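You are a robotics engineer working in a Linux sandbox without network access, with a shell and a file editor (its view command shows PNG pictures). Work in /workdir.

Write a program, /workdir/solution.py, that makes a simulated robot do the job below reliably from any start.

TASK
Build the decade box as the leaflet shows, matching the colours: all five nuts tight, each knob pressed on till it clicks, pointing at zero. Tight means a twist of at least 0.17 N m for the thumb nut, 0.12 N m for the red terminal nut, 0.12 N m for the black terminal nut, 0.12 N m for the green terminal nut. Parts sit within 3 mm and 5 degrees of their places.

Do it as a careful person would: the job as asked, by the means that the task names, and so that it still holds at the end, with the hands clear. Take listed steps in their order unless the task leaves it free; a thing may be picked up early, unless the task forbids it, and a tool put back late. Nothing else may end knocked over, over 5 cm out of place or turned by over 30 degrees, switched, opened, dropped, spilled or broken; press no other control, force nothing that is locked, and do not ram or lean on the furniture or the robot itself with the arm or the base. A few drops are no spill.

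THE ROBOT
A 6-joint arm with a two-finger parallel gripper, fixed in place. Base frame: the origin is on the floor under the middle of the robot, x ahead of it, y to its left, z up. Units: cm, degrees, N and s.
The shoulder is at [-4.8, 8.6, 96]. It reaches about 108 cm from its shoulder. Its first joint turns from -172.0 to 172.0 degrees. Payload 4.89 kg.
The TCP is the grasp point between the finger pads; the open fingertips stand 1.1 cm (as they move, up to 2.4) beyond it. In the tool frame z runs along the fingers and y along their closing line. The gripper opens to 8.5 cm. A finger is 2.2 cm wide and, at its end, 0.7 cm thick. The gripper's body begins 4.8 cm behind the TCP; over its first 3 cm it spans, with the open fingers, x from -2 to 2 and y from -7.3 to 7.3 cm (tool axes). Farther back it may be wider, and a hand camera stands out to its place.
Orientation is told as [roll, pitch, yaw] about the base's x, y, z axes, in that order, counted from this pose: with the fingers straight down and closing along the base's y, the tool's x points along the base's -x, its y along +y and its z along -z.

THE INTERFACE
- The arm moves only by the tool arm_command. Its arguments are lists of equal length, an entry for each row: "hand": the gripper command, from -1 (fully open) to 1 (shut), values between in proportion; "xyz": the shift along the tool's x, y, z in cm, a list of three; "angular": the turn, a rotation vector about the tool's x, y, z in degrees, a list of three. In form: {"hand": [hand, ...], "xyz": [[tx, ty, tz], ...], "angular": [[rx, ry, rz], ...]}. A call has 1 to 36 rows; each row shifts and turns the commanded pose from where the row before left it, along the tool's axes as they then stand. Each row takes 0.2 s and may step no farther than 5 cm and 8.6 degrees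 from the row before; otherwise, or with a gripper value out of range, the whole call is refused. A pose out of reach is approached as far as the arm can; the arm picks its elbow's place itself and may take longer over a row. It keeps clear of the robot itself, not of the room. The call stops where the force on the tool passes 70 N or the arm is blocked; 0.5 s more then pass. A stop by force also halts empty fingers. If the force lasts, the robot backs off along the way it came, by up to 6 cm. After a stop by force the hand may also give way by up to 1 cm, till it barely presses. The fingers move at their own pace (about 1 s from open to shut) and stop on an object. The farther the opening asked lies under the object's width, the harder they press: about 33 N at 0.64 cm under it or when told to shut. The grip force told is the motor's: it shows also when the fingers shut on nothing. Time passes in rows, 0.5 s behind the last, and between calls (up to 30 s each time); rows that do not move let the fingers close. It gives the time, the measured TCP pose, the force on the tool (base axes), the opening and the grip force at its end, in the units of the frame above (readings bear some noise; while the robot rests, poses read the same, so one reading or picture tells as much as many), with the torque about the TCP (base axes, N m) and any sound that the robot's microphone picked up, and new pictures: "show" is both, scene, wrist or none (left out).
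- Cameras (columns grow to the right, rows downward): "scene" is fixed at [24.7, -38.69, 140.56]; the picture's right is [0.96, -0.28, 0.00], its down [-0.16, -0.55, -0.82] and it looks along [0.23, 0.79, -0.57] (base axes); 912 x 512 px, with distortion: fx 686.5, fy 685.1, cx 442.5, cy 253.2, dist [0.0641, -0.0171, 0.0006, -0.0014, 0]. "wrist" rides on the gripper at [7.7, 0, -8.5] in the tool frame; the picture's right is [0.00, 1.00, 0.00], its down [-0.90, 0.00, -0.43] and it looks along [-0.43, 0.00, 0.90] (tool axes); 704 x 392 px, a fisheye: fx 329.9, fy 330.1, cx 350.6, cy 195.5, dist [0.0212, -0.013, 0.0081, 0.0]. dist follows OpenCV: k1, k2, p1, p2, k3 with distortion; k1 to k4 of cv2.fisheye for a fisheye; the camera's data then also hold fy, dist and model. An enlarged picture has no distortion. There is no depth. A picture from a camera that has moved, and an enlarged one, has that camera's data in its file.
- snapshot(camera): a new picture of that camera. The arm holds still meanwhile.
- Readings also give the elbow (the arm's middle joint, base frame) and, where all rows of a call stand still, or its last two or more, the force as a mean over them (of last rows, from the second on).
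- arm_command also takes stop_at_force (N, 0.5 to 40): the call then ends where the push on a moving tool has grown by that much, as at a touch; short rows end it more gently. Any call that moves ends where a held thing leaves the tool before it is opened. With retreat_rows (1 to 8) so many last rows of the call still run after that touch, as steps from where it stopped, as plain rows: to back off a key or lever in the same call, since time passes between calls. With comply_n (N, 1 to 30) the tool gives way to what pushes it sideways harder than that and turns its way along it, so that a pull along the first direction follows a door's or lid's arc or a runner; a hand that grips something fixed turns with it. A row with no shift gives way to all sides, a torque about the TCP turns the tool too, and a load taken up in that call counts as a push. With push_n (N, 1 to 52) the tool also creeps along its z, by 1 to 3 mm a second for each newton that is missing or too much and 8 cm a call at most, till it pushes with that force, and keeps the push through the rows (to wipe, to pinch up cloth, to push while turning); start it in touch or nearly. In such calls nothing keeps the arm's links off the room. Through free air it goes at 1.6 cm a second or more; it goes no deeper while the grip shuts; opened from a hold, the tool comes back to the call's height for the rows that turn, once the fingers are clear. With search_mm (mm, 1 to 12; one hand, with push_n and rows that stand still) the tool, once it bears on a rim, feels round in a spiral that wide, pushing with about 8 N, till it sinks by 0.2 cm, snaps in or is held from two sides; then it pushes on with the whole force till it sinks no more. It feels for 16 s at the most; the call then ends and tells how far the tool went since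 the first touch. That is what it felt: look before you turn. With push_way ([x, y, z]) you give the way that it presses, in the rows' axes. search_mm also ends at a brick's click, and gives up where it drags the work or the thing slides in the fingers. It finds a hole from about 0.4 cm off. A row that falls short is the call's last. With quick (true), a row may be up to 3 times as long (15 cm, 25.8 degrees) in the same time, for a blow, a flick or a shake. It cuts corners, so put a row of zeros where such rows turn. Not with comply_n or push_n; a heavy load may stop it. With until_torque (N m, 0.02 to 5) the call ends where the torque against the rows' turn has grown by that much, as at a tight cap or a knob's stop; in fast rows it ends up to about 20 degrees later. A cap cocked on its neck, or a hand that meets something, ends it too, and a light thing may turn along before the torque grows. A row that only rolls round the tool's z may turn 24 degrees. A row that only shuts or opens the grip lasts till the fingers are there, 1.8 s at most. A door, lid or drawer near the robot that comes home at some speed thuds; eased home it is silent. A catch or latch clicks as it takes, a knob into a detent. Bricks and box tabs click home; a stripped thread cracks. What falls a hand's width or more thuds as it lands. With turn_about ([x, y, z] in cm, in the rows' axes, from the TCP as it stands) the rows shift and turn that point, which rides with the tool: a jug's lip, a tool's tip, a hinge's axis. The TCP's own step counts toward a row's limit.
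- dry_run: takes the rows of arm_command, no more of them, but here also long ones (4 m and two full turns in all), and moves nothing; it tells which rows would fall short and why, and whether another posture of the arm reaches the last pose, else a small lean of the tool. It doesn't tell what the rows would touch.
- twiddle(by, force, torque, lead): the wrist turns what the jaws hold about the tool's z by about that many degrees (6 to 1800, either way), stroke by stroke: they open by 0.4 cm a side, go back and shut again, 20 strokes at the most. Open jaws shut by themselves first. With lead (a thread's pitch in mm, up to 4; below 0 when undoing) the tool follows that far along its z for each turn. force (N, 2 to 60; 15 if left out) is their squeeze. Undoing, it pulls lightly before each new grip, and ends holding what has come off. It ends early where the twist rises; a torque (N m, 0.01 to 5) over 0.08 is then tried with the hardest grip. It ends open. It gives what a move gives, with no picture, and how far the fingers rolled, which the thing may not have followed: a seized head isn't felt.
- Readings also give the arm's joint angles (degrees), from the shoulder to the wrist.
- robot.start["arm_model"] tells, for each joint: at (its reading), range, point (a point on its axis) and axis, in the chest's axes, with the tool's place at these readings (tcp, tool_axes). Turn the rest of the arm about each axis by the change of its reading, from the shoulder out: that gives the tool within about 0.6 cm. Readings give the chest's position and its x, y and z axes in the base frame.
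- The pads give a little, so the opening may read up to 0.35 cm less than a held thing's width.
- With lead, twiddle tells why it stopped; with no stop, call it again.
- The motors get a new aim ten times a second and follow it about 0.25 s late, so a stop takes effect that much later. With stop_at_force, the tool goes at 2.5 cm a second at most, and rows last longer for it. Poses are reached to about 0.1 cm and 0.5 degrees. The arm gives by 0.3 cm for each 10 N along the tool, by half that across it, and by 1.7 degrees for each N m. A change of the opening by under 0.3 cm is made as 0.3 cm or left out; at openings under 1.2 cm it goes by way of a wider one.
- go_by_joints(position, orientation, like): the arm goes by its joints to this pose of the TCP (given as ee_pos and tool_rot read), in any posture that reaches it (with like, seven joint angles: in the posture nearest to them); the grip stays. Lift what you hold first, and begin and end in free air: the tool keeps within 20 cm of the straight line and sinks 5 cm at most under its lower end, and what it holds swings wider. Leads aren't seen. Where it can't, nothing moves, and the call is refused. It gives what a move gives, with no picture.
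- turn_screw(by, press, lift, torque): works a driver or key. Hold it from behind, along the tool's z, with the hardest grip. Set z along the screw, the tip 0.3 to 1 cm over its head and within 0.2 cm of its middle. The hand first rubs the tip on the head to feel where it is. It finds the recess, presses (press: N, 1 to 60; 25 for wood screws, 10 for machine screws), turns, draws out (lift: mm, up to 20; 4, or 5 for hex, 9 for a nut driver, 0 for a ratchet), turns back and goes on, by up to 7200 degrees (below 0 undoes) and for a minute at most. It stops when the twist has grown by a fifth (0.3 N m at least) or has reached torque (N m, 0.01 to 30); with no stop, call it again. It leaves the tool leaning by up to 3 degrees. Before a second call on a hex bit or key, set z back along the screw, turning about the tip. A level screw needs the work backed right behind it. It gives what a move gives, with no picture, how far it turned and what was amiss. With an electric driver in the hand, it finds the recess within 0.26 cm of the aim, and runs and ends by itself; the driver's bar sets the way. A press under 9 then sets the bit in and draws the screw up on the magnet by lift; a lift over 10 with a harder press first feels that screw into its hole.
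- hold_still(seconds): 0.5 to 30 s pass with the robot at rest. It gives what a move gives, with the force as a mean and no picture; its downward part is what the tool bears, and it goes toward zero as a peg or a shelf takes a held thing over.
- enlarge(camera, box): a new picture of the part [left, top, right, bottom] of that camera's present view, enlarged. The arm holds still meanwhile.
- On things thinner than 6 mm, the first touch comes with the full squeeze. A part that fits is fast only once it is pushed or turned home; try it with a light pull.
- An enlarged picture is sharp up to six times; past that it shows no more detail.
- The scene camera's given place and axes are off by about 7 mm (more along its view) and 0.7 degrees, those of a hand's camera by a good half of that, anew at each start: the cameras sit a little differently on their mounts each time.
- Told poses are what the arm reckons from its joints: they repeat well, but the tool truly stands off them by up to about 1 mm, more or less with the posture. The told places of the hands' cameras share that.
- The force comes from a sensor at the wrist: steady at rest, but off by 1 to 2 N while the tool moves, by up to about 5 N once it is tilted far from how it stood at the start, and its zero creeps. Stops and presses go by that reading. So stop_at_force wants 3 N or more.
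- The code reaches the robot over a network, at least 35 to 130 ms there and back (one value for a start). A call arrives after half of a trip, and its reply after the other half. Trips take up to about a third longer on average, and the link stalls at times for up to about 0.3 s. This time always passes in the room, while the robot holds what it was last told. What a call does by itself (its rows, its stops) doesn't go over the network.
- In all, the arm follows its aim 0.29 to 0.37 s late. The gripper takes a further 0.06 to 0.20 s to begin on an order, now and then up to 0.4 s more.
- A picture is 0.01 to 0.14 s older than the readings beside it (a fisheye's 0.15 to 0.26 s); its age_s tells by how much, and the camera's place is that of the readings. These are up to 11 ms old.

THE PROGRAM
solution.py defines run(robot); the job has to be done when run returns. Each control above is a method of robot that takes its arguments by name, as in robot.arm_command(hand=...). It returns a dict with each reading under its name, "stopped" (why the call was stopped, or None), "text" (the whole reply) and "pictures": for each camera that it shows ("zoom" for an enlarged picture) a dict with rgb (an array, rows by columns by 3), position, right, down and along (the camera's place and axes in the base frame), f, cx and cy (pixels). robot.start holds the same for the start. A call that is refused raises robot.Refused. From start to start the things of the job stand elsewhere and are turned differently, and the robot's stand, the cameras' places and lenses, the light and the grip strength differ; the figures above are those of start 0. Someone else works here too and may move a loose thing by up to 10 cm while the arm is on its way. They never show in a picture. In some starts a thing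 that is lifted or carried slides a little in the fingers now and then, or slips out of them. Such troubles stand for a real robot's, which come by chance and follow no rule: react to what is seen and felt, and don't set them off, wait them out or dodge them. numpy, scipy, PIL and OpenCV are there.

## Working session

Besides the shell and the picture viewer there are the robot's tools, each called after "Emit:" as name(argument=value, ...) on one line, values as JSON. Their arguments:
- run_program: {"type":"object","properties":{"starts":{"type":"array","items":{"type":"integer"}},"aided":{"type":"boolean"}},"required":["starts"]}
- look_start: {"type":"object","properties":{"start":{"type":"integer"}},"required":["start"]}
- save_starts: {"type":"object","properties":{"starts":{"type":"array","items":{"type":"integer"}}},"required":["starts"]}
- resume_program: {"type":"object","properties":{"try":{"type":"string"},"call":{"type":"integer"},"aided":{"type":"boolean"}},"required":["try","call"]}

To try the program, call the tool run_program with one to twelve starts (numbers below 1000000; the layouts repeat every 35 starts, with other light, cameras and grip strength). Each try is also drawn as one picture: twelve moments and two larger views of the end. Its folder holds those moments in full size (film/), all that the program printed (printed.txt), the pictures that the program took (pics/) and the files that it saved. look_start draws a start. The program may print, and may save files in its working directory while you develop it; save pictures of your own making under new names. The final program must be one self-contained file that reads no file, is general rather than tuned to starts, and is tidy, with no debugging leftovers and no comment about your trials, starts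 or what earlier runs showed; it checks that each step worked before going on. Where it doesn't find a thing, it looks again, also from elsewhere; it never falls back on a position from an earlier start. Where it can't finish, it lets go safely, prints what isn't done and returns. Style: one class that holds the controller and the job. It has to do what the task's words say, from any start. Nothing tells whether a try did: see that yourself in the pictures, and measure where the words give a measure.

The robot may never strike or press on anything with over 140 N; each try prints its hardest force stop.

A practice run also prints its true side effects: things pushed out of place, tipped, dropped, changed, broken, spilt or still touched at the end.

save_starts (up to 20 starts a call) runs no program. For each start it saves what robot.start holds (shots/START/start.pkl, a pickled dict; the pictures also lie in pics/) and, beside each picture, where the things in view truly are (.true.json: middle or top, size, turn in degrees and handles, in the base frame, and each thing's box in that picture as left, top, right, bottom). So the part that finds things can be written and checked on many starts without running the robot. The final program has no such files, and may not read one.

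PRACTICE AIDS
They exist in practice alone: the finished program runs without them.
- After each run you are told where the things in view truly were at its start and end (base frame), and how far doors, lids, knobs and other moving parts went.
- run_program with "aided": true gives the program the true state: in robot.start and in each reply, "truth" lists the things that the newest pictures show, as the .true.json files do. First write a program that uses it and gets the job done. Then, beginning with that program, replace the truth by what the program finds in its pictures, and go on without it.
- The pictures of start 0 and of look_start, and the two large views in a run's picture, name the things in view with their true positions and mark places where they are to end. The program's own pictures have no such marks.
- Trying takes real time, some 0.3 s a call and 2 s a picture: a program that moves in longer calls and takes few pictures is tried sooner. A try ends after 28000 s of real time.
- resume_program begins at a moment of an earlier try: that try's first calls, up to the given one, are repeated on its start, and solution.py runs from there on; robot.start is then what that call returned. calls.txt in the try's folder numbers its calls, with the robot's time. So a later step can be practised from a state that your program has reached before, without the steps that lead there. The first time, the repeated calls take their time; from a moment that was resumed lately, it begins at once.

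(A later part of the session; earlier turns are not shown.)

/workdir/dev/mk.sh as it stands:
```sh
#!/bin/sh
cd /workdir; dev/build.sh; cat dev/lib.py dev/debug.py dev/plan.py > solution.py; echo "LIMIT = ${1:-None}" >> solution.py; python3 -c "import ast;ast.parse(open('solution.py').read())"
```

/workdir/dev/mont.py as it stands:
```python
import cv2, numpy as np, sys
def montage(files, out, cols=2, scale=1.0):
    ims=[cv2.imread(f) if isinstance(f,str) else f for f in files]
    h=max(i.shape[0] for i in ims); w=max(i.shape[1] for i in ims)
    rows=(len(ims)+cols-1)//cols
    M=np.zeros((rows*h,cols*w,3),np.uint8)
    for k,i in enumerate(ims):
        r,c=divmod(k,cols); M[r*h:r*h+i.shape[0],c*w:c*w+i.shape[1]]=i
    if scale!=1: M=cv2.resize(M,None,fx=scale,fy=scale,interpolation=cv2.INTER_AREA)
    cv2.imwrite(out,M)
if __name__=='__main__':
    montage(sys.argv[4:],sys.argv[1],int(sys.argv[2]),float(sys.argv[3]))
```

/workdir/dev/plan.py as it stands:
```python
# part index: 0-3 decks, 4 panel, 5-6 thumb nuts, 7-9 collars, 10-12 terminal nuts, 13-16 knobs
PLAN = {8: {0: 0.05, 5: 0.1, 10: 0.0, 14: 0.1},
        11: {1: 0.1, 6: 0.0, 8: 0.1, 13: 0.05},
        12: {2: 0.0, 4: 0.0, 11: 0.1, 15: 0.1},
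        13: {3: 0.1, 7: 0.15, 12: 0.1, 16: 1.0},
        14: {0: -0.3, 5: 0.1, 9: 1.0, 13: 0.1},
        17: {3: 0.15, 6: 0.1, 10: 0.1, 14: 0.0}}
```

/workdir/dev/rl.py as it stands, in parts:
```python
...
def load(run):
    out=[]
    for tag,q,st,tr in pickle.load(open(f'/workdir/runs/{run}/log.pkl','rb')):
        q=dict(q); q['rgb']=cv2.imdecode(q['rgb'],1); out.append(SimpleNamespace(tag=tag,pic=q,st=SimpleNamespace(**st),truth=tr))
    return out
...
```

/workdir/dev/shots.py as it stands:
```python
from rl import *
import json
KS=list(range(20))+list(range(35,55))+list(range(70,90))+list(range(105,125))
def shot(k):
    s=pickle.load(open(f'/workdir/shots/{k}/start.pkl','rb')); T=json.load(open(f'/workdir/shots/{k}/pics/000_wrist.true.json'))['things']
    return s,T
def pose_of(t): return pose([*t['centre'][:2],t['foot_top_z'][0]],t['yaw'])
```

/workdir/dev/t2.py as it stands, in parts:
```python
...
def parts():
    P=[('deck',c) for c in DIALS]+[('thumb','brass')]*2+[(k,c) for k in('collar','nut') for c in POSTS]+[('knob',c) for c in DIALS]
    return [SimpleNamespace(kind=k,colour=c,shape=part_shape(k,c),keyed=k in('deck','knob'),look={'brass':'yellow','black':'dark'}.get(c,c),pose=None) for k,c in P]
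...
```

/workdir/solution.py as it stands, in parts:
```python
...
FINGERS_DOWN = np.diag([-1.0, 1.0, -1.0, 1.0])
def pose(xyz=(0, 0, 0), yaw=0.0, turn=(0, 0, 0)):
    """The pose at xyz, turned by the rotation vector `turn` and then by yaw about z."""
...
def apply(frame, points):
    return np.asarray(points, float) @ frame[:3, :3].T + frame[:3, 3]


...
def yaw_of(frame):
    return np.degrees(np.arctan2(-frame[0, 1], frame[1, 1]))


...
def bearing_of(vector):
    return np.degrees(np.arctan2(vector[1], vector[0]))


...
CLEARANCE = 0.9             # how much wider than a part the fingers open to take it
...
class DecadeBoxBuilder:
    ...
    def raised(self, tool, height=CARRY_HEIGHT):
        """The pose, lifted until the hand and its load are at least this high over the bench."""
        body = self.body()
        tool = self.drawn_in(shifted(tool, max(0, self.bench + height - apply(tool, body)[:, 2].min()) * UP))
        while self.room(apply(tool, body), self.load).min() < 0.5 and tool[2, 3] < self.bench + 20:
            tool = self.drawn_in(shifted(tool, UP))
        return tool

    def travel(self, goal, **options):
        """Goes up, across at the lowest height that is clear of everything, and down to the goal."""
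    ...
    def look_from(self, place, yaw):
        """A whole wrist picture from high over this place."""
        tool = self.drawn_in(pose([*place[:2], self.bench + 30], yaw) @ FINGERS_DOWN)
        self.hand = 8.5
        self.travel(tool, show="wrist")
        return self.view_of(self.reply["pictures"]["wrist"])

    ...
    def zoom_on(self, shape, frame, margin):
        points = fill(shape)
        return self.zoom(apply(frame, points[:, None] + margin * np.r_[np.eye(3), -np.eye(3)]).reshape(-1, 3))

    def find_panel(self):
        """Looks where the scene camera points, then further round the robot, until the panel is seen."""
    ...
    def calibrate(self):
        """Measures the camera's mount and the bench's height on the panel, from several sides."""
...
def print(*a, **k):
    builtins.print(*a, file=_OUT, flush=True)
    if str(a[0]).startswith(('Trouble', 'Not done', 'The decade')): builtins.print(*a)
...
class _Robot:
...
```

```bash
cd /workdir/dev; cat t4.py; cat > data_mode.py <<'E'

# ---- data gathering: the usual looks, with the truth where finding fails
def run(robot):
    b = DecadeBoxBuilder(_Robot(robot)); _S.plan = {}; seen = {}
    def truth():
        for t in _S.truth or []: seen[t['name'] + ('%.0f' % t['centre'][0] if t['name'] == 'thumb nut' else '')] = t
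    def where(t): return pose([*t['centre'][:2], t['foot_top_z'][0]], t['yaw'])
    _S.truth = robot.start['truth']; truth()
    try:
        look = b.look_from
        def once(place, yaw):
            if _S.tag == 'find_panel' and len(_LOG) > 0: raise RuntimeError('first look failed')
            return look(place, yaw)
        b.look_from = once
        try: b.find_panel()
        except RuntimeError as x: print('Trouble', x); truth(); b.panel.pose = where(seen['dial panel'])
        b.calibrate()
        _S.tag = 'survey'
        for x, y in [(-17, 24), (4, 24), (4, 0), (4, -24), (-17, -24), (-17, 0)]: b.look_from(apply(b.site, [x, y, 0]), yaw_of(b.site)); truth()
        b.case = where(seen['steel case'])
        _S.tag = 'zoom'
        for name, i in (('yellow switch deck', 1), ('blue switch deck', 3), ('black terminal nut', 11), ('green terminal collar', 9), ('red pointer knob', 13)):
            if name in seen:
                p = b.parts[i]; p.pose = where(seen[name]); b.hand = p.width + CLEARANCE
                b.travel(b.raised(pose(p.pose[:3, 3], bearing_of(p.pose[:3, 3] - b.shoulder)) @ FINGERS_DOWN, 12))
                b.zoom_on(p.shape, p.pose, 1.2); p.pose = None
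    finally: pickle.dump(_LOG, open('log.pkl', 'wb')); pickle.dump(_CALLS, open('calls.pkl', 'wb'))
E
cd ..; dev/mk.sh; cat dev/data_mode.py >> solution.py
```

```text
# offline survey test against the truth: python3 dev/t4.py [upset]
from rl import *
import glob, multiprocessing as mp
def one(job):
    run,k,mode=job; L=load(run); firsts=[i for i,e in enumerate(L) if e.tag=='survey' and L[i-1].tag!='survey']
    if k>=len(firsts): return ''
    i=firsts[k]; e=L[i]; truth={}
    for x in L[i:i+6]:
        for t in x.truth or []: truth[(t['name'],round(t['centre'][0]),round(t['centre'][1]))]=t
    def true_of(p): return [t for t in truth.values() if all(n in t['name'] for n in p.name.replace('brass','').replace('white','').split())]
    b=builder(run,e)
    if b.site is None:
        e0=L[firsts[0]]; P=e0.st.parts[4][1]; outward=yaw_of(P)+90; outward+=180*(abs(wrap(outward-bearing_of(P[:3,3]-b.shoulder)))>90)
        b.site=pose([*P[:2,3],b.bench],outward)@pose([12,0,0]); b.ground=apply(b.site,grid(42,58,0.5))
    if b.rest is None: b.rest=L[firsts[0]].st.parts[4][1]
    for p in b.parts: p.upset=mode=='all' or (mode=='fallen' and any(t['tilt']>1 for t in true_of(p)))
    for p in b.parts:
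        prev=[x for x in L[:i] if x.tag=='measure_loose' and any(q[0]==p.name and q[1] is not None and length((q[1]-x.st.tool)[:2,3])<3 for q in x.st.parts)]
        if p.pose is None and prev: p.last_seen=prev[-1].st.tool[:3,3]
    i0=firsts[0]
    if int(run[:3])<20:
        vs=[make_view(L[j].pic,np.eye(4),[(finger_shape(L[j].st.opening),L[j].st.tool)]) for j in [i0-4,i0-3,i0-2,i0-1,i0,i0+4]]
        m,Q=sit_of_camera(vs,L[i0].st.parts[4][1])
        for x in L: x.st.mount=m
    S={}; _id=lib.identify
    def idn(views,part,place,others):
        r=_id(views,part,place,others); S.setdefault(id(part),[]).append(r); return r
    lib.identify=idn
    n=0
    while i+n<len(L) and L[i+n].tag=='survey': n+=1
    it=iter(L[i:i+n]); b.look_from=lambda *a: view(next(it)); t0=time.time()
    try: b.survey(wide=n==8)
    except RuntimeError as x: return f'{run} {k} FAIL {x}'
    out=f'{run} {k} %.0fs'%(time.time()-t0); worst=0
    for p in b.parts:
        c=true_of(p)
        if p.placed: continue
        if p.pose is None: out+=f' | {p.name} NONE'; continue
        if not c: continue
        m=apply(p.pose,bounds(p.shape)[0]*UP); t=min(c,key=lambda t:length(m[:2]-t['centre'][:2])); d=length(m[:2]-t['centre'][:2])
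        if d>0.8 or abs(t['tilt']-tilt_of(p.pose))>20: out+=f" | {p.name} d {d:.1f} tilt {tilt_of(p.pose):.0f}/{t['tilt']}"
    lib.identify=_id; sc=[]
    for p in b.parts:
        if p.pose is not None and id(p) in S:
            own=[s for s,f in S[id(p)] if f is p.pose][0]
            false=[s for s,f in S[id(p)] if all(q.pose is None or length(footing(q.shape,q.pose)-footing(p.shape,f))>1.8 for q in b.parts)]
            sc.append((own,max(false,default=0),p.name))
    return out+'  LOW %.2f %.2f %s'%min(sc)+'  MARGIN %.2f %.2f %s'%min(sc,key=lambda s:s[0]-s[1])
if __name__=='__main__':
    mode=sys.argv[1]; jobs=[(r[5:],int(k),mode) for k in sys.argv[2].split(',') for a in sys.argv[3:] for r in sorted(glob.glob('runs/'+a))]
    for s in mp.Pool(2).imap(one,jobs):
        if s: print(s,flush=True)
```

Emit:
run_program(starts=[43,117,72,83,113,106,77,84,39,123,41,121], aided=true)

```text
start 43: the program ran to its end; ended at 58 s after 27 calls; force stops 0; side effects: none; picture: runs/024_start43/film.png
truly, at the start (base frame, cm): steel case middle [56.4, 42.8, 77.3], turned -89.0 degrees; red switch deck middle [59.7, 59.8, 76.7], turned -1.0 degrees; yellow switch deck middle [44.2, 58.1, 76.7], turned 161.0 degrees; green switch deck middle [66.4, 52.4, 76.7], turned 33.0 degrees; blue switch deck middle [38.8, 27.9, 76.7], turned 125.0 degrees; dial panel middle [42.1, 42.8, 76.8], turned -89.0 degrees; red terminal collar middle [64.2, 26.7, 74.6], turned 52.0 degrees; black terminal collar middle [57.6, 25.1, 74.6], turned -43.0 degrees; green terminal collar middle [32.2, 28.0, 74.6], turned -117.0 degrees; thumb nut middle [50.6, 22.1, 74.8], turned 80.0 degrees; thumb nut middle [68.4, 18.1, 74.8], turned -141.0 degrees; red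 terminal nut middle [45.0, 16.3, 75.0], turned -28.0 degrees; black terminal nut middle [61.2, 18.8, 75.0], turned 170.0 degrees; green terminal nut middle [41.9, 20.2, 75.0], turned -101.0 degrees; red pointer knob middle [51.5, 67.0, 74.9], turned -148.0 degrees; yellow pointer knob middle [71.4, 60.8, 74.9], turned 178.0 degrees
truly, at the end (base frame, cm): steel case middle [56.4, 42.8, 77.3], turned -89.0 degrees; red switch deck middle [59.7, 59.8, 76.7], turned -1.0 degrees; yellow switch deck middle [44.2, 58.1, 76.7], turned 161.0 degrees; green switch deck middle [66.4, 52.4, 76.7], turned 33.0 degrees; blue switch deck middle [38.8, 27.9, 76.7], turned 125.0 degrees; dial panel middle [42.1, 42.8, 76.8], turned -89.0 degrees; green terminal collar middle [32.2, 28.0, 74.6], turned -117.0 degrees; green terminal nut middle [41.9, 20.2, 75.0], turned -101.0 degrees; red pointer knob middle [51.5, 67.0, 74.9], turned -148.0 degrees; yellow pointer knob middle [71.4, 60.8, 74.9], turned 178.0 degrees; green pointer knob middle [50.6, 58.6, 74.9], turned 34.0 degrees; blue pointer knob middle [57.7, 69.7, 74.9], turned 53.0 degrees; yellow banana plug middle [50.8, 71.1, 74.7], turned -90.0 degrees; yellow banana plug middle [50.8, 75.7, 74.7], turned -90.0 degrees; red banana plug middle [50.8, 80.9, 74.7], turned -90.0 degrees; yellow test lead middle [39.1, 73.4, 74.3]
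Trouble first look failed

start 117: the program ran to its end; ended at 59 s after 27 calls; force stops 0; side effects: none; picture: runs/024_start117/film.png
truly, at the start (base frame, cm): steel case middle [64.1, 47.3, 77.3], turned -91.0 degrees; red switch deck middle [59.4, 67.9, 76.7], turned 146.0 degrees; yellow switch deck middle [38.4, 70.8, 76.7], turned -138.0 degrees; green switch deck middle [73.7, 51.5, 76.7], turned 161.0 degrees; blue switch deck middle [72.5, 65.4, 76.7], turned -135.0 degrees; dial panel middle [43.5, 48.5, 76.8], turned -85.0 degrees; red terminal collar middle [56.4, 11.8, 74.6], turned -84.0 degrees; black terminal collar middle [65.9, 30.2, 74.6], turned -177.0 degrees; green terminal collar middle [57.0, 18.9, 74.6], turned 35.0 degrees; thumb nut middle [74.4, 38.0, 74.8], turned 146.0 degrees; thumb nut middle [82.3, 21.2, 74.8], turned 163.0 degrees; red terminal nut middle [41.8, 28.8, 75.0], turned 51.0 degrees; black terminal nut middle [72.8, 30.9, 75.0], turned -79.0 degrees; green terminal nut middle [49.7, 31.5, 75.0], turned 131.0 degrees; red pointer knob middle [47.6, 71.6, 74.9], turned 152.0 degrees; yellow pointer knob middle [66.9, 70.8, 74.9], turned -69.0 degrees
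truly, at the end (base frame, cm): steel case middle [64.1, 47.3, 77.3], turned -91.0 degrees; red switch deck middle [59.4, 67.9, 76.7], turned 146.0 degrees; yellow switch deck middle [38.4, 70.8, 76.7], turned -138.0 degrees; green switch deck middle [73.7, 51.5, 76.7], turned 161.0 degrees; blue switch deck middle [72.5, 65.4, 76.7], turned -135.0 degrees; dial panel middle [43.5, 48.5, 76.8], turned -85.0 degrees; red terminal collar middle [56.4, 11.8, 74.6], turned -84.0 degrees; black terminal collar middle [65.9, 30.2, 74.6], turned -177.0 degrees; green terminal collar middle [57.0, 18.9, 74.6], turned 35.0 degrees; thumb nut middle [74.4, 38.0, 74.8], turned 146.0 degrees; thumb nut middle [82.3, 21.2, 74.8], turned 163.0 degrees; red terminal nut middle [41.8, 28.8, 75.0], turned 51.0 degrees; black terminal nut middle [72.8, 30.9, 75.0], turned -79.0 degrees; green terminal nut middle [49.7, 31.5, 75.0], turned 131.0 degrees; red pointer knob middle [47.6, 71.6, 74.9], turned 152.0 degrees; yellow pointer knob middle [66.9, 70.8, 74.9], turned -69.0 degrees
Trouble first look failed

start 72: the program ran to its end; ended at 57 s after 27 calls; force stops 0; side effects: none; picture: runs/024_start72/film.png
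truly, at the start (base frame, cm): steel case middle [69.3, 37.5, 77.3], turned 102.0 degrees; red switch deck middle [46.4, 59.8, 76.7], turned 100.0 degrees; yellow switch deck middle [45.9, 51.7, 76.7], turned -12.0 degrees; green switch deck middle [59.3, 20.7, 76.7], turned -74.0 degrees; blue switch deck middle [57.2, 51.5, 76.7], turned -105.0 degrees; dial panel middle [53.7, 36.3, 76.8], turned -90.0 degrees; red terminal collar middle [78.2, 14.4, 74.6], turned -112.0 degrees; black terminal collar middle [43.7, 29.4, 74.6], turned 143.0 degrees; green terminal collar middle [77.2, 54.0, 74.6], turned 51.0 degrees; thumb nut middle [80.6, 30.4, 74.8], turned -92.0 degrees; thumb nut middle [74.1, 9.7, 74.8], turned -160.0 degrees; red terminal nut middle [50.0, 11.9, 75.0], turned -103.0 degrees; black terminal nut middle [66.0, 16.6, 75.0], turned 106.0 degrees; green terminal nut middle [57.8, 15.7, 75.0], turned 156.0 degrees; red pointer knob middle [64.0, 55.1, 74.9], turned 22.0 degrees; yellow pointer knob middle [83.4, 52.0, 74.9], turned 104.0 degrees
truly, at the end (base frame, cm): steel case middle [69.3, 37.5, 77.3], turned 102.0 degrees; red switch deck middle [46.4, 59.8, 76.7], turned 100.0 degrees; yellow switch deck middle [45.9, 51.7, 76.7], turned -12.0 degrees; green switch deck middle [59.3, 20.7, 76.7], turned -74.0 degrees; blue switch deck middle [57.2, 51.5, 76.7], turned -105.0 degrees; dial panel middle [53.7, 36.3, 76.8], turned -90.0 degrees; red terminal collar middle [78.2, 14.4, 74.6], turned -112.0 degrees; black terminal collar middle [43.7, 29.4, 74.6], turned 143.0 degrees; green terminal collar middle [77.2, 54.0, 74.6], turned 51.0 degrees; thumb nut middle [80.6, 30.4, 74.8], turned -92.0 degrees; thumb nut middle [74.1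, 9.7, 74.8], turned -160.0 degrees; red terminal nut middle [50.0, 11.9, 75.0], turned -103.0 degrees; black terminal nut middle [66.0, 16.6, 75.0], turned 106.0 degrees; green terminal nut middle [57.8, 15.7, 75.0], turned 156.0 degrees; red pointer knob middle [64.0, 55.1, 74.9], turned 22.0 degrees; yellow pointer knob middle [83.4, 52.0, 74.9], turned 104.0 degrees

start 83: the program ran to its end; ended at 60 s after 27 calls; force stops 0; side effects: none; picture: runs/024_start83/film.png
truly, at the start (base frame, cm): steel case middle [58.1, 44.0, 77.3], turned -97.0 degrees; red switch deck middle [65.4, 67.8, 76.7], turned 156.0 degrees; yellow switch deck middle [39.4, 61.7, 76.7], turned 2.0 degrees; green switch deck middle [68.3, 55.6, 76.7], turned 4.0 degrees; blue switch deck middle [49.4, 68.7, 76.7], turned -71.0 degrees; dial panel middle [43.4, 46.4, 76.8], turned -88.0 degrees; red terminal collar middle [55.1, 19.0, 74.6], turned 78.0 degrees; black terminal collar middle [33.5, 42.5, 74.6], turned -144.0 degrees; green terminal collar middle [66.9, 28.7, 74.6], turned 127.0 degrees; thumb nut middle [59.3, 28.1, 74.8], turned -154.0 degrees; thumb nut middle [66.4, 16.2, 74.8], turned -6.0 degrees; red terminal nut middle [52.8, 22.9, 75.0], turned -154.0 degrees; black terminal nut middle [43.2, 22.2, 75.0], turned -99.0 degrees; green terminal nut middle [49.9, 11.7, 75.0], turned -37.0 degrees; red pointer knob middle [36.1, 68.5, 74.9], turned -67.0 degrees; yellow pointer knob middle [56.8, 66.8, 74.9], turned 168.0 degrees
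truly, at the end (base frame, cm): steel case middle [58.1, 44.0, 77.3], turned -97.0 degrees; red switch deck middle [65.4, 67.8, 76.7], turned 156.0 degrees; yellow switch deck middle [39.4, 61.7, 76.7], turned 2.0 degrees; green switch deck middle [68.3, 55.6, 76.7], turned 4.0 degrees; blue switch deck middle [49.4, 68.7, 76.7], turned -71.0 degrees; dial panel middle [43.4, 46.4, 76.8], turned -88.0 degrees; red terminal collar middle [55.1, 19.0, 74.6], turned 78.0 degrees; black terminal collar middle [33.5, 42.5, 74.6], turned -144.0 degrees; green terminal collar middle [66.9, 28.7, 74.6], turned 127.0 degrees; thumb nut middle [59.3, 28.1, 74.8], turned -154.0 degrees; thumb nut middle [66.4, 16.2, 74.8], turned -6.0 degrees; red terminal nut middle [52.8, 22.9, 75.0], turned -154.0 degrees; green terminal nut middle [49.9, 11.7, 75.0], turned -37.0 degrees; red pointer knob middle [36.1, 68.5, 74.9], turned -67.0 degrees; yellow pointer knob middle [56.8, 66.8, 74.9], turned 168.0 degrees; green pointer knob middle [33.3, 57.6, 74.9], turned -53.0 degrees

start 113: the program ran to its end; ended at 57 s after 27 calls; force stops 0; side effects: none; picture: runs/024_start113/film.png
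truly, at the start (base frame, cm): steel case middle [56.4, 42.8, 77.3], turned -89.0 degrees; red switch deck middle [59.7, 59.8, 76.7], turned -1.0 degrees; yellow switch deck middle [44.2, 58.1, 76.7], turned 161.0 degrees; green switch deck middle [66.4, 52.4, 76.7], turned 33.0 degrees; blue switch deck middle [38.8, 27.9, 76.7], turned 125.0 degrees; dial panel middle [42.1, 42.8, 76.8], turned -89.0 degrees; red terminal collar middle [64.2, 26.7, 74.6], turned 52.0 degrees; black terminal collar middle [57.6, 25.1, 74.6], turned -43.0 degrees; green terminal collar middle [32.2, 28.0, 74.6], turned -117.0 degrees; thumb nut middle [50.6, 22.1, 74.8], turned 80.0 degrees; thumb nut middle [68.4, 18.1, 74.8], turned -141.0 degrees; red terminal nut middle [45.0, 16.3, 75.0], turned -28.0 degrees; black terminal nut middle [61.2, 18.8, 75.0], turned 170.0 degrees; green terminal nut middle [41.9, 20.2, 75.0], turned -101.0 degrees; red pointer knob middle [51.5, 67.0, 74.9], turned -148.0 degrees; yellow pointer knob middle [71.4, 60.8, 74.9], turned 178.0 degrees
truly, at the end (base frame, cm): steel case middle [56.4, 42.8, 77.3], turned -89.0 degrees; red switch deck middle [59.7, 59.8, 76.7], turned -1.0 degrees; yellow switch deck middle [44.2, 58.1, 76.7], turned 161.0 degrees; green switch deck middle [66.4, 52.4, 76.7], turned 33.0 degrees; blue switch deck middle [38.8, 27.9, 76.7], turned 125.0 degrees; dial panel middle [42.1, 42.8, 76.8], turned -89.0 degrees; red terminal collar middle [64.2, 26.7, 74.6], turned 52.0 degrees; black terminal collar middle [57.6, 25.1, 74.6], turned -43.0 degrees; green terminal collar middle [32.2, 28.0, 74.6], turned -117.0 degrees; thumb nut middle [50.6, 22.1, 74.8], turned 80.0 degrees; red terminal nut middle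 [45.0, 16.3, 75.0], turned -28.0 degrees; black terminal nut middle [61.2, 18.8, 75.0], turned 170.0 degrees; green terminal nut middle [41.9, 20.2, 75.0], turned -101.0 degrees; red pointer knob middle [51.5, 67.0, 74.9], turned -148.0 degrees; yellow pointer knob middle [71.4, 60.8, 74.9], turned 178.0 degrees; green pointer knob middle [50.6, 58.6, 74.9], turned 34.0 degrees
Trouble first look failed

start 106: the program ran to its end; ended at 58 s after 27 calls; force stops 0; side effects: none; picture: runs/024_start106/film.png
truly, at the start (base frame, cm): steel case middle [74.5, 36.2, 77.3], turned -90.0 degrees; red switch deck middle [53.2, 52.8, 76.7], turned 30.0 degrees; yellow switch deck middle [49.2, 59.6, 76.7], turned -133.0 degrees; green switch deck middle [81.6, 53.2, 76.7], turned -118.0 degrees; blue switch deck middle [71.9, 53.5, 76.7], turned -92.0 degrees; dial panel middle [53.4, 36.3, 76.8], turned -105.0 degrees; red terminal collar middle [73.5, 13.4, 74.6], turned 129.0 degrees; black terminal collar middle [49.5, 12.0, 74.6], turned -9.0 degrees; green terminal collar middle [74.5, 19.3, 74.6], turned 178.0 degrees; thumb nut middle [69.8, 19.8, 74.8], turned -40.0 degrees; thumb nut middle [82.2, 8.7, 74.8], turned 92.0 degrees; red terminal nut middle [55.8, 18.0, 75.0], turned -53.0 degrees; black terminal nut middle [78.9, 15.3, 75.0], turned 57.0 degrees; green terminal nut middle [68.0, 7.3, 75.0], turned 6.0 degrees; red pointer knob middle [65.0, 56.8, 74.9], turned -80.0 degrees; yellow pointer knob middle [81.1, 59.7, 74.9], turned -167.0 degrees
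truly, at the end (base frame, cm): steel case middle [74.5, 36.2, 77.3], turned -90.0 degrees; red switch deck middle [53.2, 52.8, 76.7], turned 30.0 degrees; yellow switch deck middle [49.2, 59.6, 76.7], turned -133.0 degrees; green switch deck middle [81.6, 53.2, 76.7], turned -118.0 degrees; blue switch deck middle [71.9, 53.5, 76.7], turned -92.0 degrees; dial panel middle [53.4, 36.3, 76.8], turned -105.0 degrees; red terminal collar middle [73.5, 13.4, 74.6], turned 129.0 degrees; black terminal collar middle [49.5, 12.0, 74.6], turned -9.0 degrees; green terminal collar middle [74.5, 19.3, 74.6], turned 178.0 degrees; thumb nut middle [69.8, 19.8, 74.8], turned -40.0 degrees; red terminal nut middle [55.8, 18.0, 75.0], turned -53.0 degrees; green terminal nut middle [68.0, 7.3, 75.0], turned 6.0 degrees; red pointer knob middle [65.0, 56.8, 74.9], turned -80.0 degrees; yellow pointer knob middle [81.1, 59.7, 74.9], turned -167.0 degrees; green pointer knob middle [55.4, 61.3, 74.9], turned -96.0 degrees; blue pointer knob middle [68.5, 61.6, 74.9], turned -88.0 degrees

start 77: the program ran to its end; ended at 60 s after 27 calls; force stops 0; side effects: none; picture: runs/024_start77/film.png
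truly, at the start (base frame, cm): steel case middle [72.6, -25.8, 77.3], turned -133.0 degrees; red switch deck middle [83.0, -12.2, 76.7], turned -109.0 degrees; yellow switch deck middle [75.9, -0.9, 76.7], turned -148.0 degrees; green switch deck middle [81.8, 1.8, 76.7], turned -148.0 degrees; blue switch deck middle [91.3, -20.1, 76.7], turned -136.0 degrees; dial panel middle [63.4, -9.6, 76.8], turned -130.0 degrees; red terminal collar middle [56.2, -31.2, 74.6], turned -121.0 degrees; black terminal collar middle [48.9, -32.9, 74.6], turned -122.0 degrees; green terminal collar middle [45.1, -41.4, 74.6], turned -178.0 degrees; thumb nut middle [75.5, -36.8, 74.8], turned -106.0 degrees; thumb nut middle [67.3, -41.0, 74.8], turned 28.0 degrees; red terminal nut middle [53.7, -28.1, 75.0], turned -160.0 degrees; black terminal nut middle [58.4, -35.1, 75.0], turned -154.0 degrees; green terminal nut middle [56.2, -24.6, 75.0], turned -65.0 degrees; red pointer knob middle [74.1, 11.1, 74.9], turned 40.0 degrees; yellow pointer knob middle [94.3, -9.1, 74.9], turned -7.0 degrees
truly, at the end (base frame, cm): steel case middle [72.6, -25.8, 77.3], turned -133.0 degrees; red switch deck middle [83.0, -12.2, 76.7], turned -109.0 degrees; yellow switch deck middle [75.9, -0.9, 76.7], turned -148.0 degrees; green switch deck middle [81.8, 1.8, 76.7], turned -148.0 degrees; blue switch deck middle [91.3, -20.1, 76.7], turned -136.0 degrees; dial panel middle [63.4, -9.6, 76.8], turned -130.0 degrees; red terminal nut middle [53.7, -28.1, 75.0], turned -160.0 degrees; green terminal nut middle [56.2, -24.6, 75.0], turned -65.0 degrees; red pointer knob middle [74.1, 11.1, 74.9], turned 40.0 degrees; yellow pointer knob middle [94.3, -9.1, 74.9], turned -7.0 degrees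; green pointer knob middle [67.1, 7.0, 74.9], turned -42.0 degrees; blue pointer knob middle [87.5, -2.3, 74.9], turned -171.0 degrees; yellow test lead middle [83.1, 13.6, 74.3]; yellow banana plug middle [89.8, 3.7, 74.7], turned -135.0 degrees; yellow banana plug middle [93.0, 6.9, 74.7], turned -135.0 degrees; red test lead middle [90.0, 20.6, 74.3]
Trouble first look failed

start 84: the program ran to its end; ended at 57 s after 27 calls; force stops 0; side effects: none; picture: runs/024_start84/film.png
truly, at the start (base frame, cm): steel case middle [63.9, 37.7, 77.3], turned -94.0 degrees; red switch deck middle [38.8, 57.1, 76.7], turned -176.0 degrees; yellow switch deck middle [72.6, 62.5, 76.7], turned -93.0 degrees; green switch deck middle [72.1, 52.6, 76.7], turned -106.0 degrees; blue switch deck middle [39.6, 45.8, 76.7], turned -97.0 degrees; dial panel middle [49.8, 39.6, 76.8], turned -87.0 degrees; red terminal collar middle [60.4, 9.5, 74.6], turned 85.0 degrees; black terminal collar middle [71.0, 11.8, 74.6], turned 102.0 degrees; green terminal collar middle [40.3, 34.9, 74.6], turned -146.0 degrees; thumb nut middle [74.0, 38.7, 74.8], turned -75.0 degrees; thumb nut middle [74.2, 29.3, 74.8], turned 70.0 degrees; red terminal nut middle [50.9, 15.9, 75.0], turned 153.0 degrees; black terminal nut middle [54.7, 23.1, 75.0], turned -139.0 degrees; green terminal nut middle [64.3, 14.8, 75.0], turned 84.0 degrees; red pointer knob middle [44.4, 59.2, 74.9], turned 158.0 degrees; yellow pointer knob middle [53.9, 60.2, 74.9], turned -71.0 degrees
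truly, at the end (base frame, cm): steel case middle [63.9, 37.7, 77.3], turned -94.0 degrees; red switch deck middle [38.8, 57.1, 76.7], turned -176.0 degrees; yellow switch deck middle [72.6, 62.5, 76.7], turned -93.0 degrees; green switch deck middle [72.1, 52.6, 76.7], turned -106.0 degrees; blue switch deck middle [39.6, 45.8, 76.7], turned -97.0 degrees; dial panel middle [49.8, 39.6, 76.8], turned -87.0 degrees; red terminal collar middle [60.4, 9.5, 74.6], turned 85.0 degrees; black terminal collar middle [71.0, 11.8, 74.6], turned 102.0 degrees; green terminal collar middle [40.3, 34.9, 74.6], turned -146.0 degrees; thumb nut middle [74.0, 38.7, 74.8], turned -75.0 degrees; thumb nut middle [74.2, 29.3, 74.8], turned 70.0 degrees; red terminal nut middle [50.9, 15.9, 75.0], turned 153.0 degrees; black terminal nut middle [54.7, 23.1, 75.0], turned -139.0 degrees; green terminal nut middle [64.3, 14.8, 75.0], turned 84.0 degrees; red pointer knob middle [44.4, 59.2, 74.9], turned 158.0 degrees; yellow pointer knob middle [53.9, 60.2, 74.9], turned -71.0 degrees
Trouble first look failed

start 39: the program ran to its end; ended at 58 s after 27 calls; force stops 0; side effects: none; picture: runs/024_start39/film.png
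truly, at the start (base frame, cm): steel case middle [68.5, 54.2, 77.3], turned -89.0 degrees; red switch deck middle [80.1, 67.4, 76.7], turned -168.0 degrees; yellow switch deck middle [54.6, 68.5, 76.7], turned -128.0 degrees; green switch deck middle [80.7, 75.5, 76.7], turned 18.0 degrees; blue switch deck middle [53.0, 75.3, 76.7], turned -57.0 degrees; dial panel middle [53.3, 50.5, 76.8], turned -92.0 degrees; red terminal collar middle [60.4, 29.5, 74.6], turned 79.0 degrees; black terminal collar middle [75.7, 26.1, 74.6], turned -30.0 degrees; green terminal collar middle [79.7, 21.8, 74.6], turned -64.0 degrees; thumb nut middle [81.7, 41.3, 74.8], turned -123.0 degrees; thumb nut middle [69.5, 34.0, 74.8], turned 36.0 degrees; red terminal nut middle [50.2, 31.8, 75.0], turned -161.0 degrees; black terminal nut middle [64.2, 38.6, 75.0], turned 55.0 degrees; green terminal nut middle [54.7, 31.3, 75.0], turned 163.0 degrees; red pointer knob middle [61.0, 74.4, 74.9], turned 81.0 degrees; yellow pointer knob middle [71.9, 71.1, 74.9], turned -134.0 degrees
truly, at the end (base frame, cm): steel case middle [68.5, 54.2, 77.3], turned -89.0 degrees; red switch deck middle [80.1, 67.4, 76.7], turned -168.0 degrees; yellow switch deck middle [54.6, 68.5, 76.7], turned -128.0 degrees; green switch deck middle [80.7, 75.5, 76.7], turned 18.0 degrees; blue switch deck middle [53.0, 75.3, 76.7], turned -57.0 degrees; dial panel middle [53.3, 50.5, 76.8], turned -92.0 degrees; red terminal collar middle [60.4, 29.5, 74.6], turned 79.0 degrees; thumb nut middle [81.7, 41.3, 74.8], turned -123.0 degrees; red terminal nut middle [50.2, 31.8, 75.0], turned -161.0 degrees; black terminal nut middle [64.2, 38.6, 75.0], turned 55.0 degrees; green terminal nut middle [54.7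, 31.3, 75.0], turned 163.0 degrees; red pointer knob middle [61.0, 74.4, 74.9], turned 81.0 degrees; yellow pointer knob middle [71.9, 71.1, 74.9], turned -134.0 degrees; green pointer knob middle [43.9, 73.2, 74.9], turned -116.0 degrees; blue pointer knob middle [67.5, 82.3, 74.9], turned -22.0 degrees; yellow banana plug middle [60.8, 81.1, 74.7], turned -90.0 degrees
Trouble first look failed

start 123: the program ran to its end; ended at 60 s after 27 calls; force stops 0; side effects: none; picture: runs/024_start123/film.png
truly, at the start (base frame, cm): steel case middle [62.6, 51.5, 77.3], turned -89.0 degrees; red switch deck middle [52.4, 67.4, 76.7], turned -84.0 degrees; yellow switch deck middle [41.0, 65.5, 76.7], turned -64.0 degrees; green switch deck middle [61.7, 82.5, 76.7], turned -165.0 degrees; blue switch deck middle [73.5, 59.9, 76.7], turned 74.0 degrees; dial panel middle [48.1, 46.9, 76.8], turned -87.0 degrees; red terminal collar middle [84.9, 26.3, 74.6], turned -154.0 degrees; black terminal collar middle [60.8, 33.3, 74.6], turned 142.0 degrees; green terminal collar middle [65.3, 30.7, 74.6], turned -84.0 degrees; thumb nut middle [67.3, 34.9, 74.8], turned -29.0 degrees; thumb nut middle [66.0, 19.5, 74.8], turned 97.0 degrees; red terminal nut middle [48.9, 27.3, 75.0], turned -84.0 degrees; black terminal nut middle [58.5, 26.9, 75.0], turned 178.0 degrees; green terminal nut middle [55.2, 32.1, 75.0], turned -82.0 degrees; red pointer knob middle [57.2, 72.9, 74.9], turned -144.0 degrees; yellow pointer knob middle [68.4, 68.1, 74.9], turned -72.0 degrees
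truly, at the end (base frame, cm): steel case middle [62.6, 51.5, 77.3], turned -89.0 degrees; red switch deck middle [52.4, 67.4, 76.7], turned -84.0 degrees; yellow switch deck middle [41.0, 65.5, 76.7], turned -64.0 degrees; green switch deck middle [61.7, 82.5, 76.7], turned -165.0 degrees; blue switch deck middle [73.5, 59.9, 76.7], turned 74.0 degrees; dial panel middle [48.1, 46.9, 76.8], turned -87.0 degrees; red terminal collar middle [84.9, 26.3, 74.6], turned -154.0 degrees; black terminal collar middle [60.8, 33.3, 74.6], turned 142.0 degrees; green terminal collar middle [65.3, 30.7, 74.6], turned -84.0 degrees; thumb nut middle [67.3, 34.9, 74.8], turned -29.0 degrees; thumb nut middle [66.0, 19.5, 74.8], turned 97.0 degrees; red terminal nut middle [48.9, 27.3, 75.0], turned -84.0 degrees; black terminal nut middle [58.5, 26.9, 75.0], turned 178.0 degrees; green terminal nut middle [55.2, 32.1, 75.0], turned -82.0 degrees; red pointer knob middle [57.2, 72.9, 74.9], turned -144.0 degrees; yellow pointer knob middle [68.4, 68.1, 74.9], turned -72.0 degrees

start 41: the program ran to its end; ended at 57 s after 27 calls; force stops 0; side effects: none; picture: runs/024_start41/film.png
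truly, at the start (base frame, cm): steel case middle [65.4, 44.5, 77.3], turned -95.0 degrees; red switch deck middle [53.1, 70.0, 76.7], turned 138.0 degrees; yellow switch deck middle [40.6, 68.2, 76.7], turned -179.0 degrees; green switch deck middle [76.8, 51.5, 76.7], turned 143.0 degrees; blue switch deck middle [61.0, 59.8, 76.7], turned -112.0 degrees; dial panel middle [49.5, 51.3, 76.8], turned -88.0 degrees; red terminal collar middle [53.0, 30.4, 74.6], turned 22.0 degrees; black terminal collar middle [49.9, 36.2, 74.6], turned 92.0 degrees; green terminal collar middle [36.7, 45.2, 74.6], turned 111.0 degrees; thumb nut middle [76.2, 31.3, 74.8], turned 122.0 degrees; thumb nut middle [71.9, 21.2, 74.8], turned 22.0 degrees; red terminal nut middle [52.2, 24.8, 75.0], turned 142.0 degrees; black terminal nut middle [67.5, 22.9, 75.0], turned 27.0 degrees; green terminal nut middle [48.9, 15.9, 75.0], turned 79.0 degrees; red pointer knob middle [47.3, 70.7, 74.9], turned 92.0 degrees; yellow pointer knob middle [70.9, 58.9, 74.9], turned 169.0 degrees
truly, at the end (base frame, cm): steel case middle [65.4, 44.5, 77.3], turned -95.0 degrees; red switch deck middle [53.1, 70.0, 76.7], turned 138.0 degrees; yellow switch deck middle [40.6, 68.2, 76.7], turned -179.0 degrees; green switch deck middle [76.8, 51.5, 76.7], turned 143.0 degrees; blue switch deck middle [61.0, 59.8, 76.7], turned -112.0 degrees; dial panel middle [49.5, 51.3, 76.8], turned -88.0 degrees; red terminal collar middle [53.0, 30.4, 74.6], turned 22.0 degrees; black terminal collar middle [49.9, 36.2, 74.6], turned 92.0 degrees; green terminal collar middle [36.7, 45.2, 74.6], turned 111.0 degrees; red terminal nut middle [52.2, 24.8, 75.0], turned 142.0 degrees; green terminal nut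 middle [48.9, 15.9, 75.0], turned 79.0 degrees; red pointer knob middle [47.3, 70.7, 74.9], turned 92.0 degrees; yellow pointer knob middle [70.9, 58.9, 74.9], turned 169.0 degrees; green pointer knob middle [38.7, 55.8, 74.9], turned -39.0 degrees; blue pointer knob middle [67.2, 66.6, 74.9], turned -155.0 degrees; yellow test lead middle [44.1, 78.4, 74.3]

start 121: the program ran to its end; ended at 57 s after 27 calls; force stops 0; side effects: none; picture: runs/024_start121/film.png
truly, at the start (base frame, cm): steel case middle [78.9, 42.5, 77.3], turned -91.0 degrees; red switch deck middle [77.0, 73.7, 76.7], turned 109.0 degrees; yellow switch deck middle [62.1, 53.7, 76.7], turned 161.0 degrees; green switch deck middle [68.4, 53.4, 76.7], turned -120.0 degrees; blue switch deck middle [54.6, 53.2, 76.7], turned -179.0 degrees; dial panel middle [63.0, 34.3, 76.8], turned -84.0 degrees; red terminal collar middle [52.1, 45.3, 74.6], turned 115.0 degrees; black terminal collar middle [81.8, 26.7, 74.6], turned -15.0 degrees; green terminal collar middle [86.5, 16.7, 74.6], turned -115.0 degrees; thumb nut middle [88.5, 32.2, 74.8], turned 44.0 degrees; thumb nut middle [84.3, 22.3, 74.8], turned -132.0 degrees; red terminal nut middle [52.3, 25.1, 75.0], turned -90.0 degrees; black terminal nut middle [77.8, 27.2, 75.0], turned 86.0 degrees; green terminal nut middle [79.1, 17.1, 75.0], turned -40.0 degrees; red pointer knob middle [67.6, 60.6, 74.9], turned -83.0 degrees; yellow pointer knob middle [82.6, 63.1, 74.9], turned -92.0 degrees
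truly, at the end (base frame, cm): steel case middle [78.9, 42.5, 77.3], turned -91.0 degrees; red switch deck middle [77.0, 73.7, 76.7], turned 109.0 degrees; yellow switch deck middle [62.1, 53.7, 76.7], turned 161.0 degrees; green switch deck middle [68.4, 53.4, 76.7], turned -120.0 degrees; blue switch deck middle [54.6, 53.2, 76.7], turned -179.0 degrees; dial panel middle [63.0, 34.3, 76.8], turned -84.0 degrees; red terminal collar middle [52.1, 45.3, 74.6], turned 115.0 degrees; black terminal collar middle [81.8, 26.7, 74.6], turned -15.0 degrees; thumb nut middle [88.5, 32.2, 74.8], turned 44.0 degrees; thumb nut middle [84.3, 22.3, 74.8], turned -132.0 degrees; red terminal nut middle [52.3, 25.1, 75.0], turned -90.0 degrees; black terminal nut middle [77.8, 27.2, 75.0], turned 86.0 degrees; green terminal nut middle [79.1, 17.1, 75.0], turned -40.0 degrees; red pointer knob middle [67.6, 60.6, 74.9], turned -83.0 degrees; yellow pointer knob middle [82.6, 63.1, 74.9], turned -92.0 degrees; green pointer knob middle [60.7, 60.6, 74.9], turned 136.0 degrees
```

```bash
cd /workdir/dev
cat > _a.py <<'E'
from rl import *
ims=[]
for k in (43,117,113,77,84,39):
    L=load(f'024_start{k}')
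    for e in (L[0],[e for e in L if e.tag=='survey'][2]): ims.append(e.pic['rgb'][...,::-1])
    z=[cv2.resize(e.pic['rgb'][...,::-1],(352,392)) for e in L if e.tag=='zoom']
    ims.append(np.hstack([z[0],z[2]]))
montage(ims,'/tmp/v.png',3,0.75)
E
python3 _a.py
```

```text
(no output)
```

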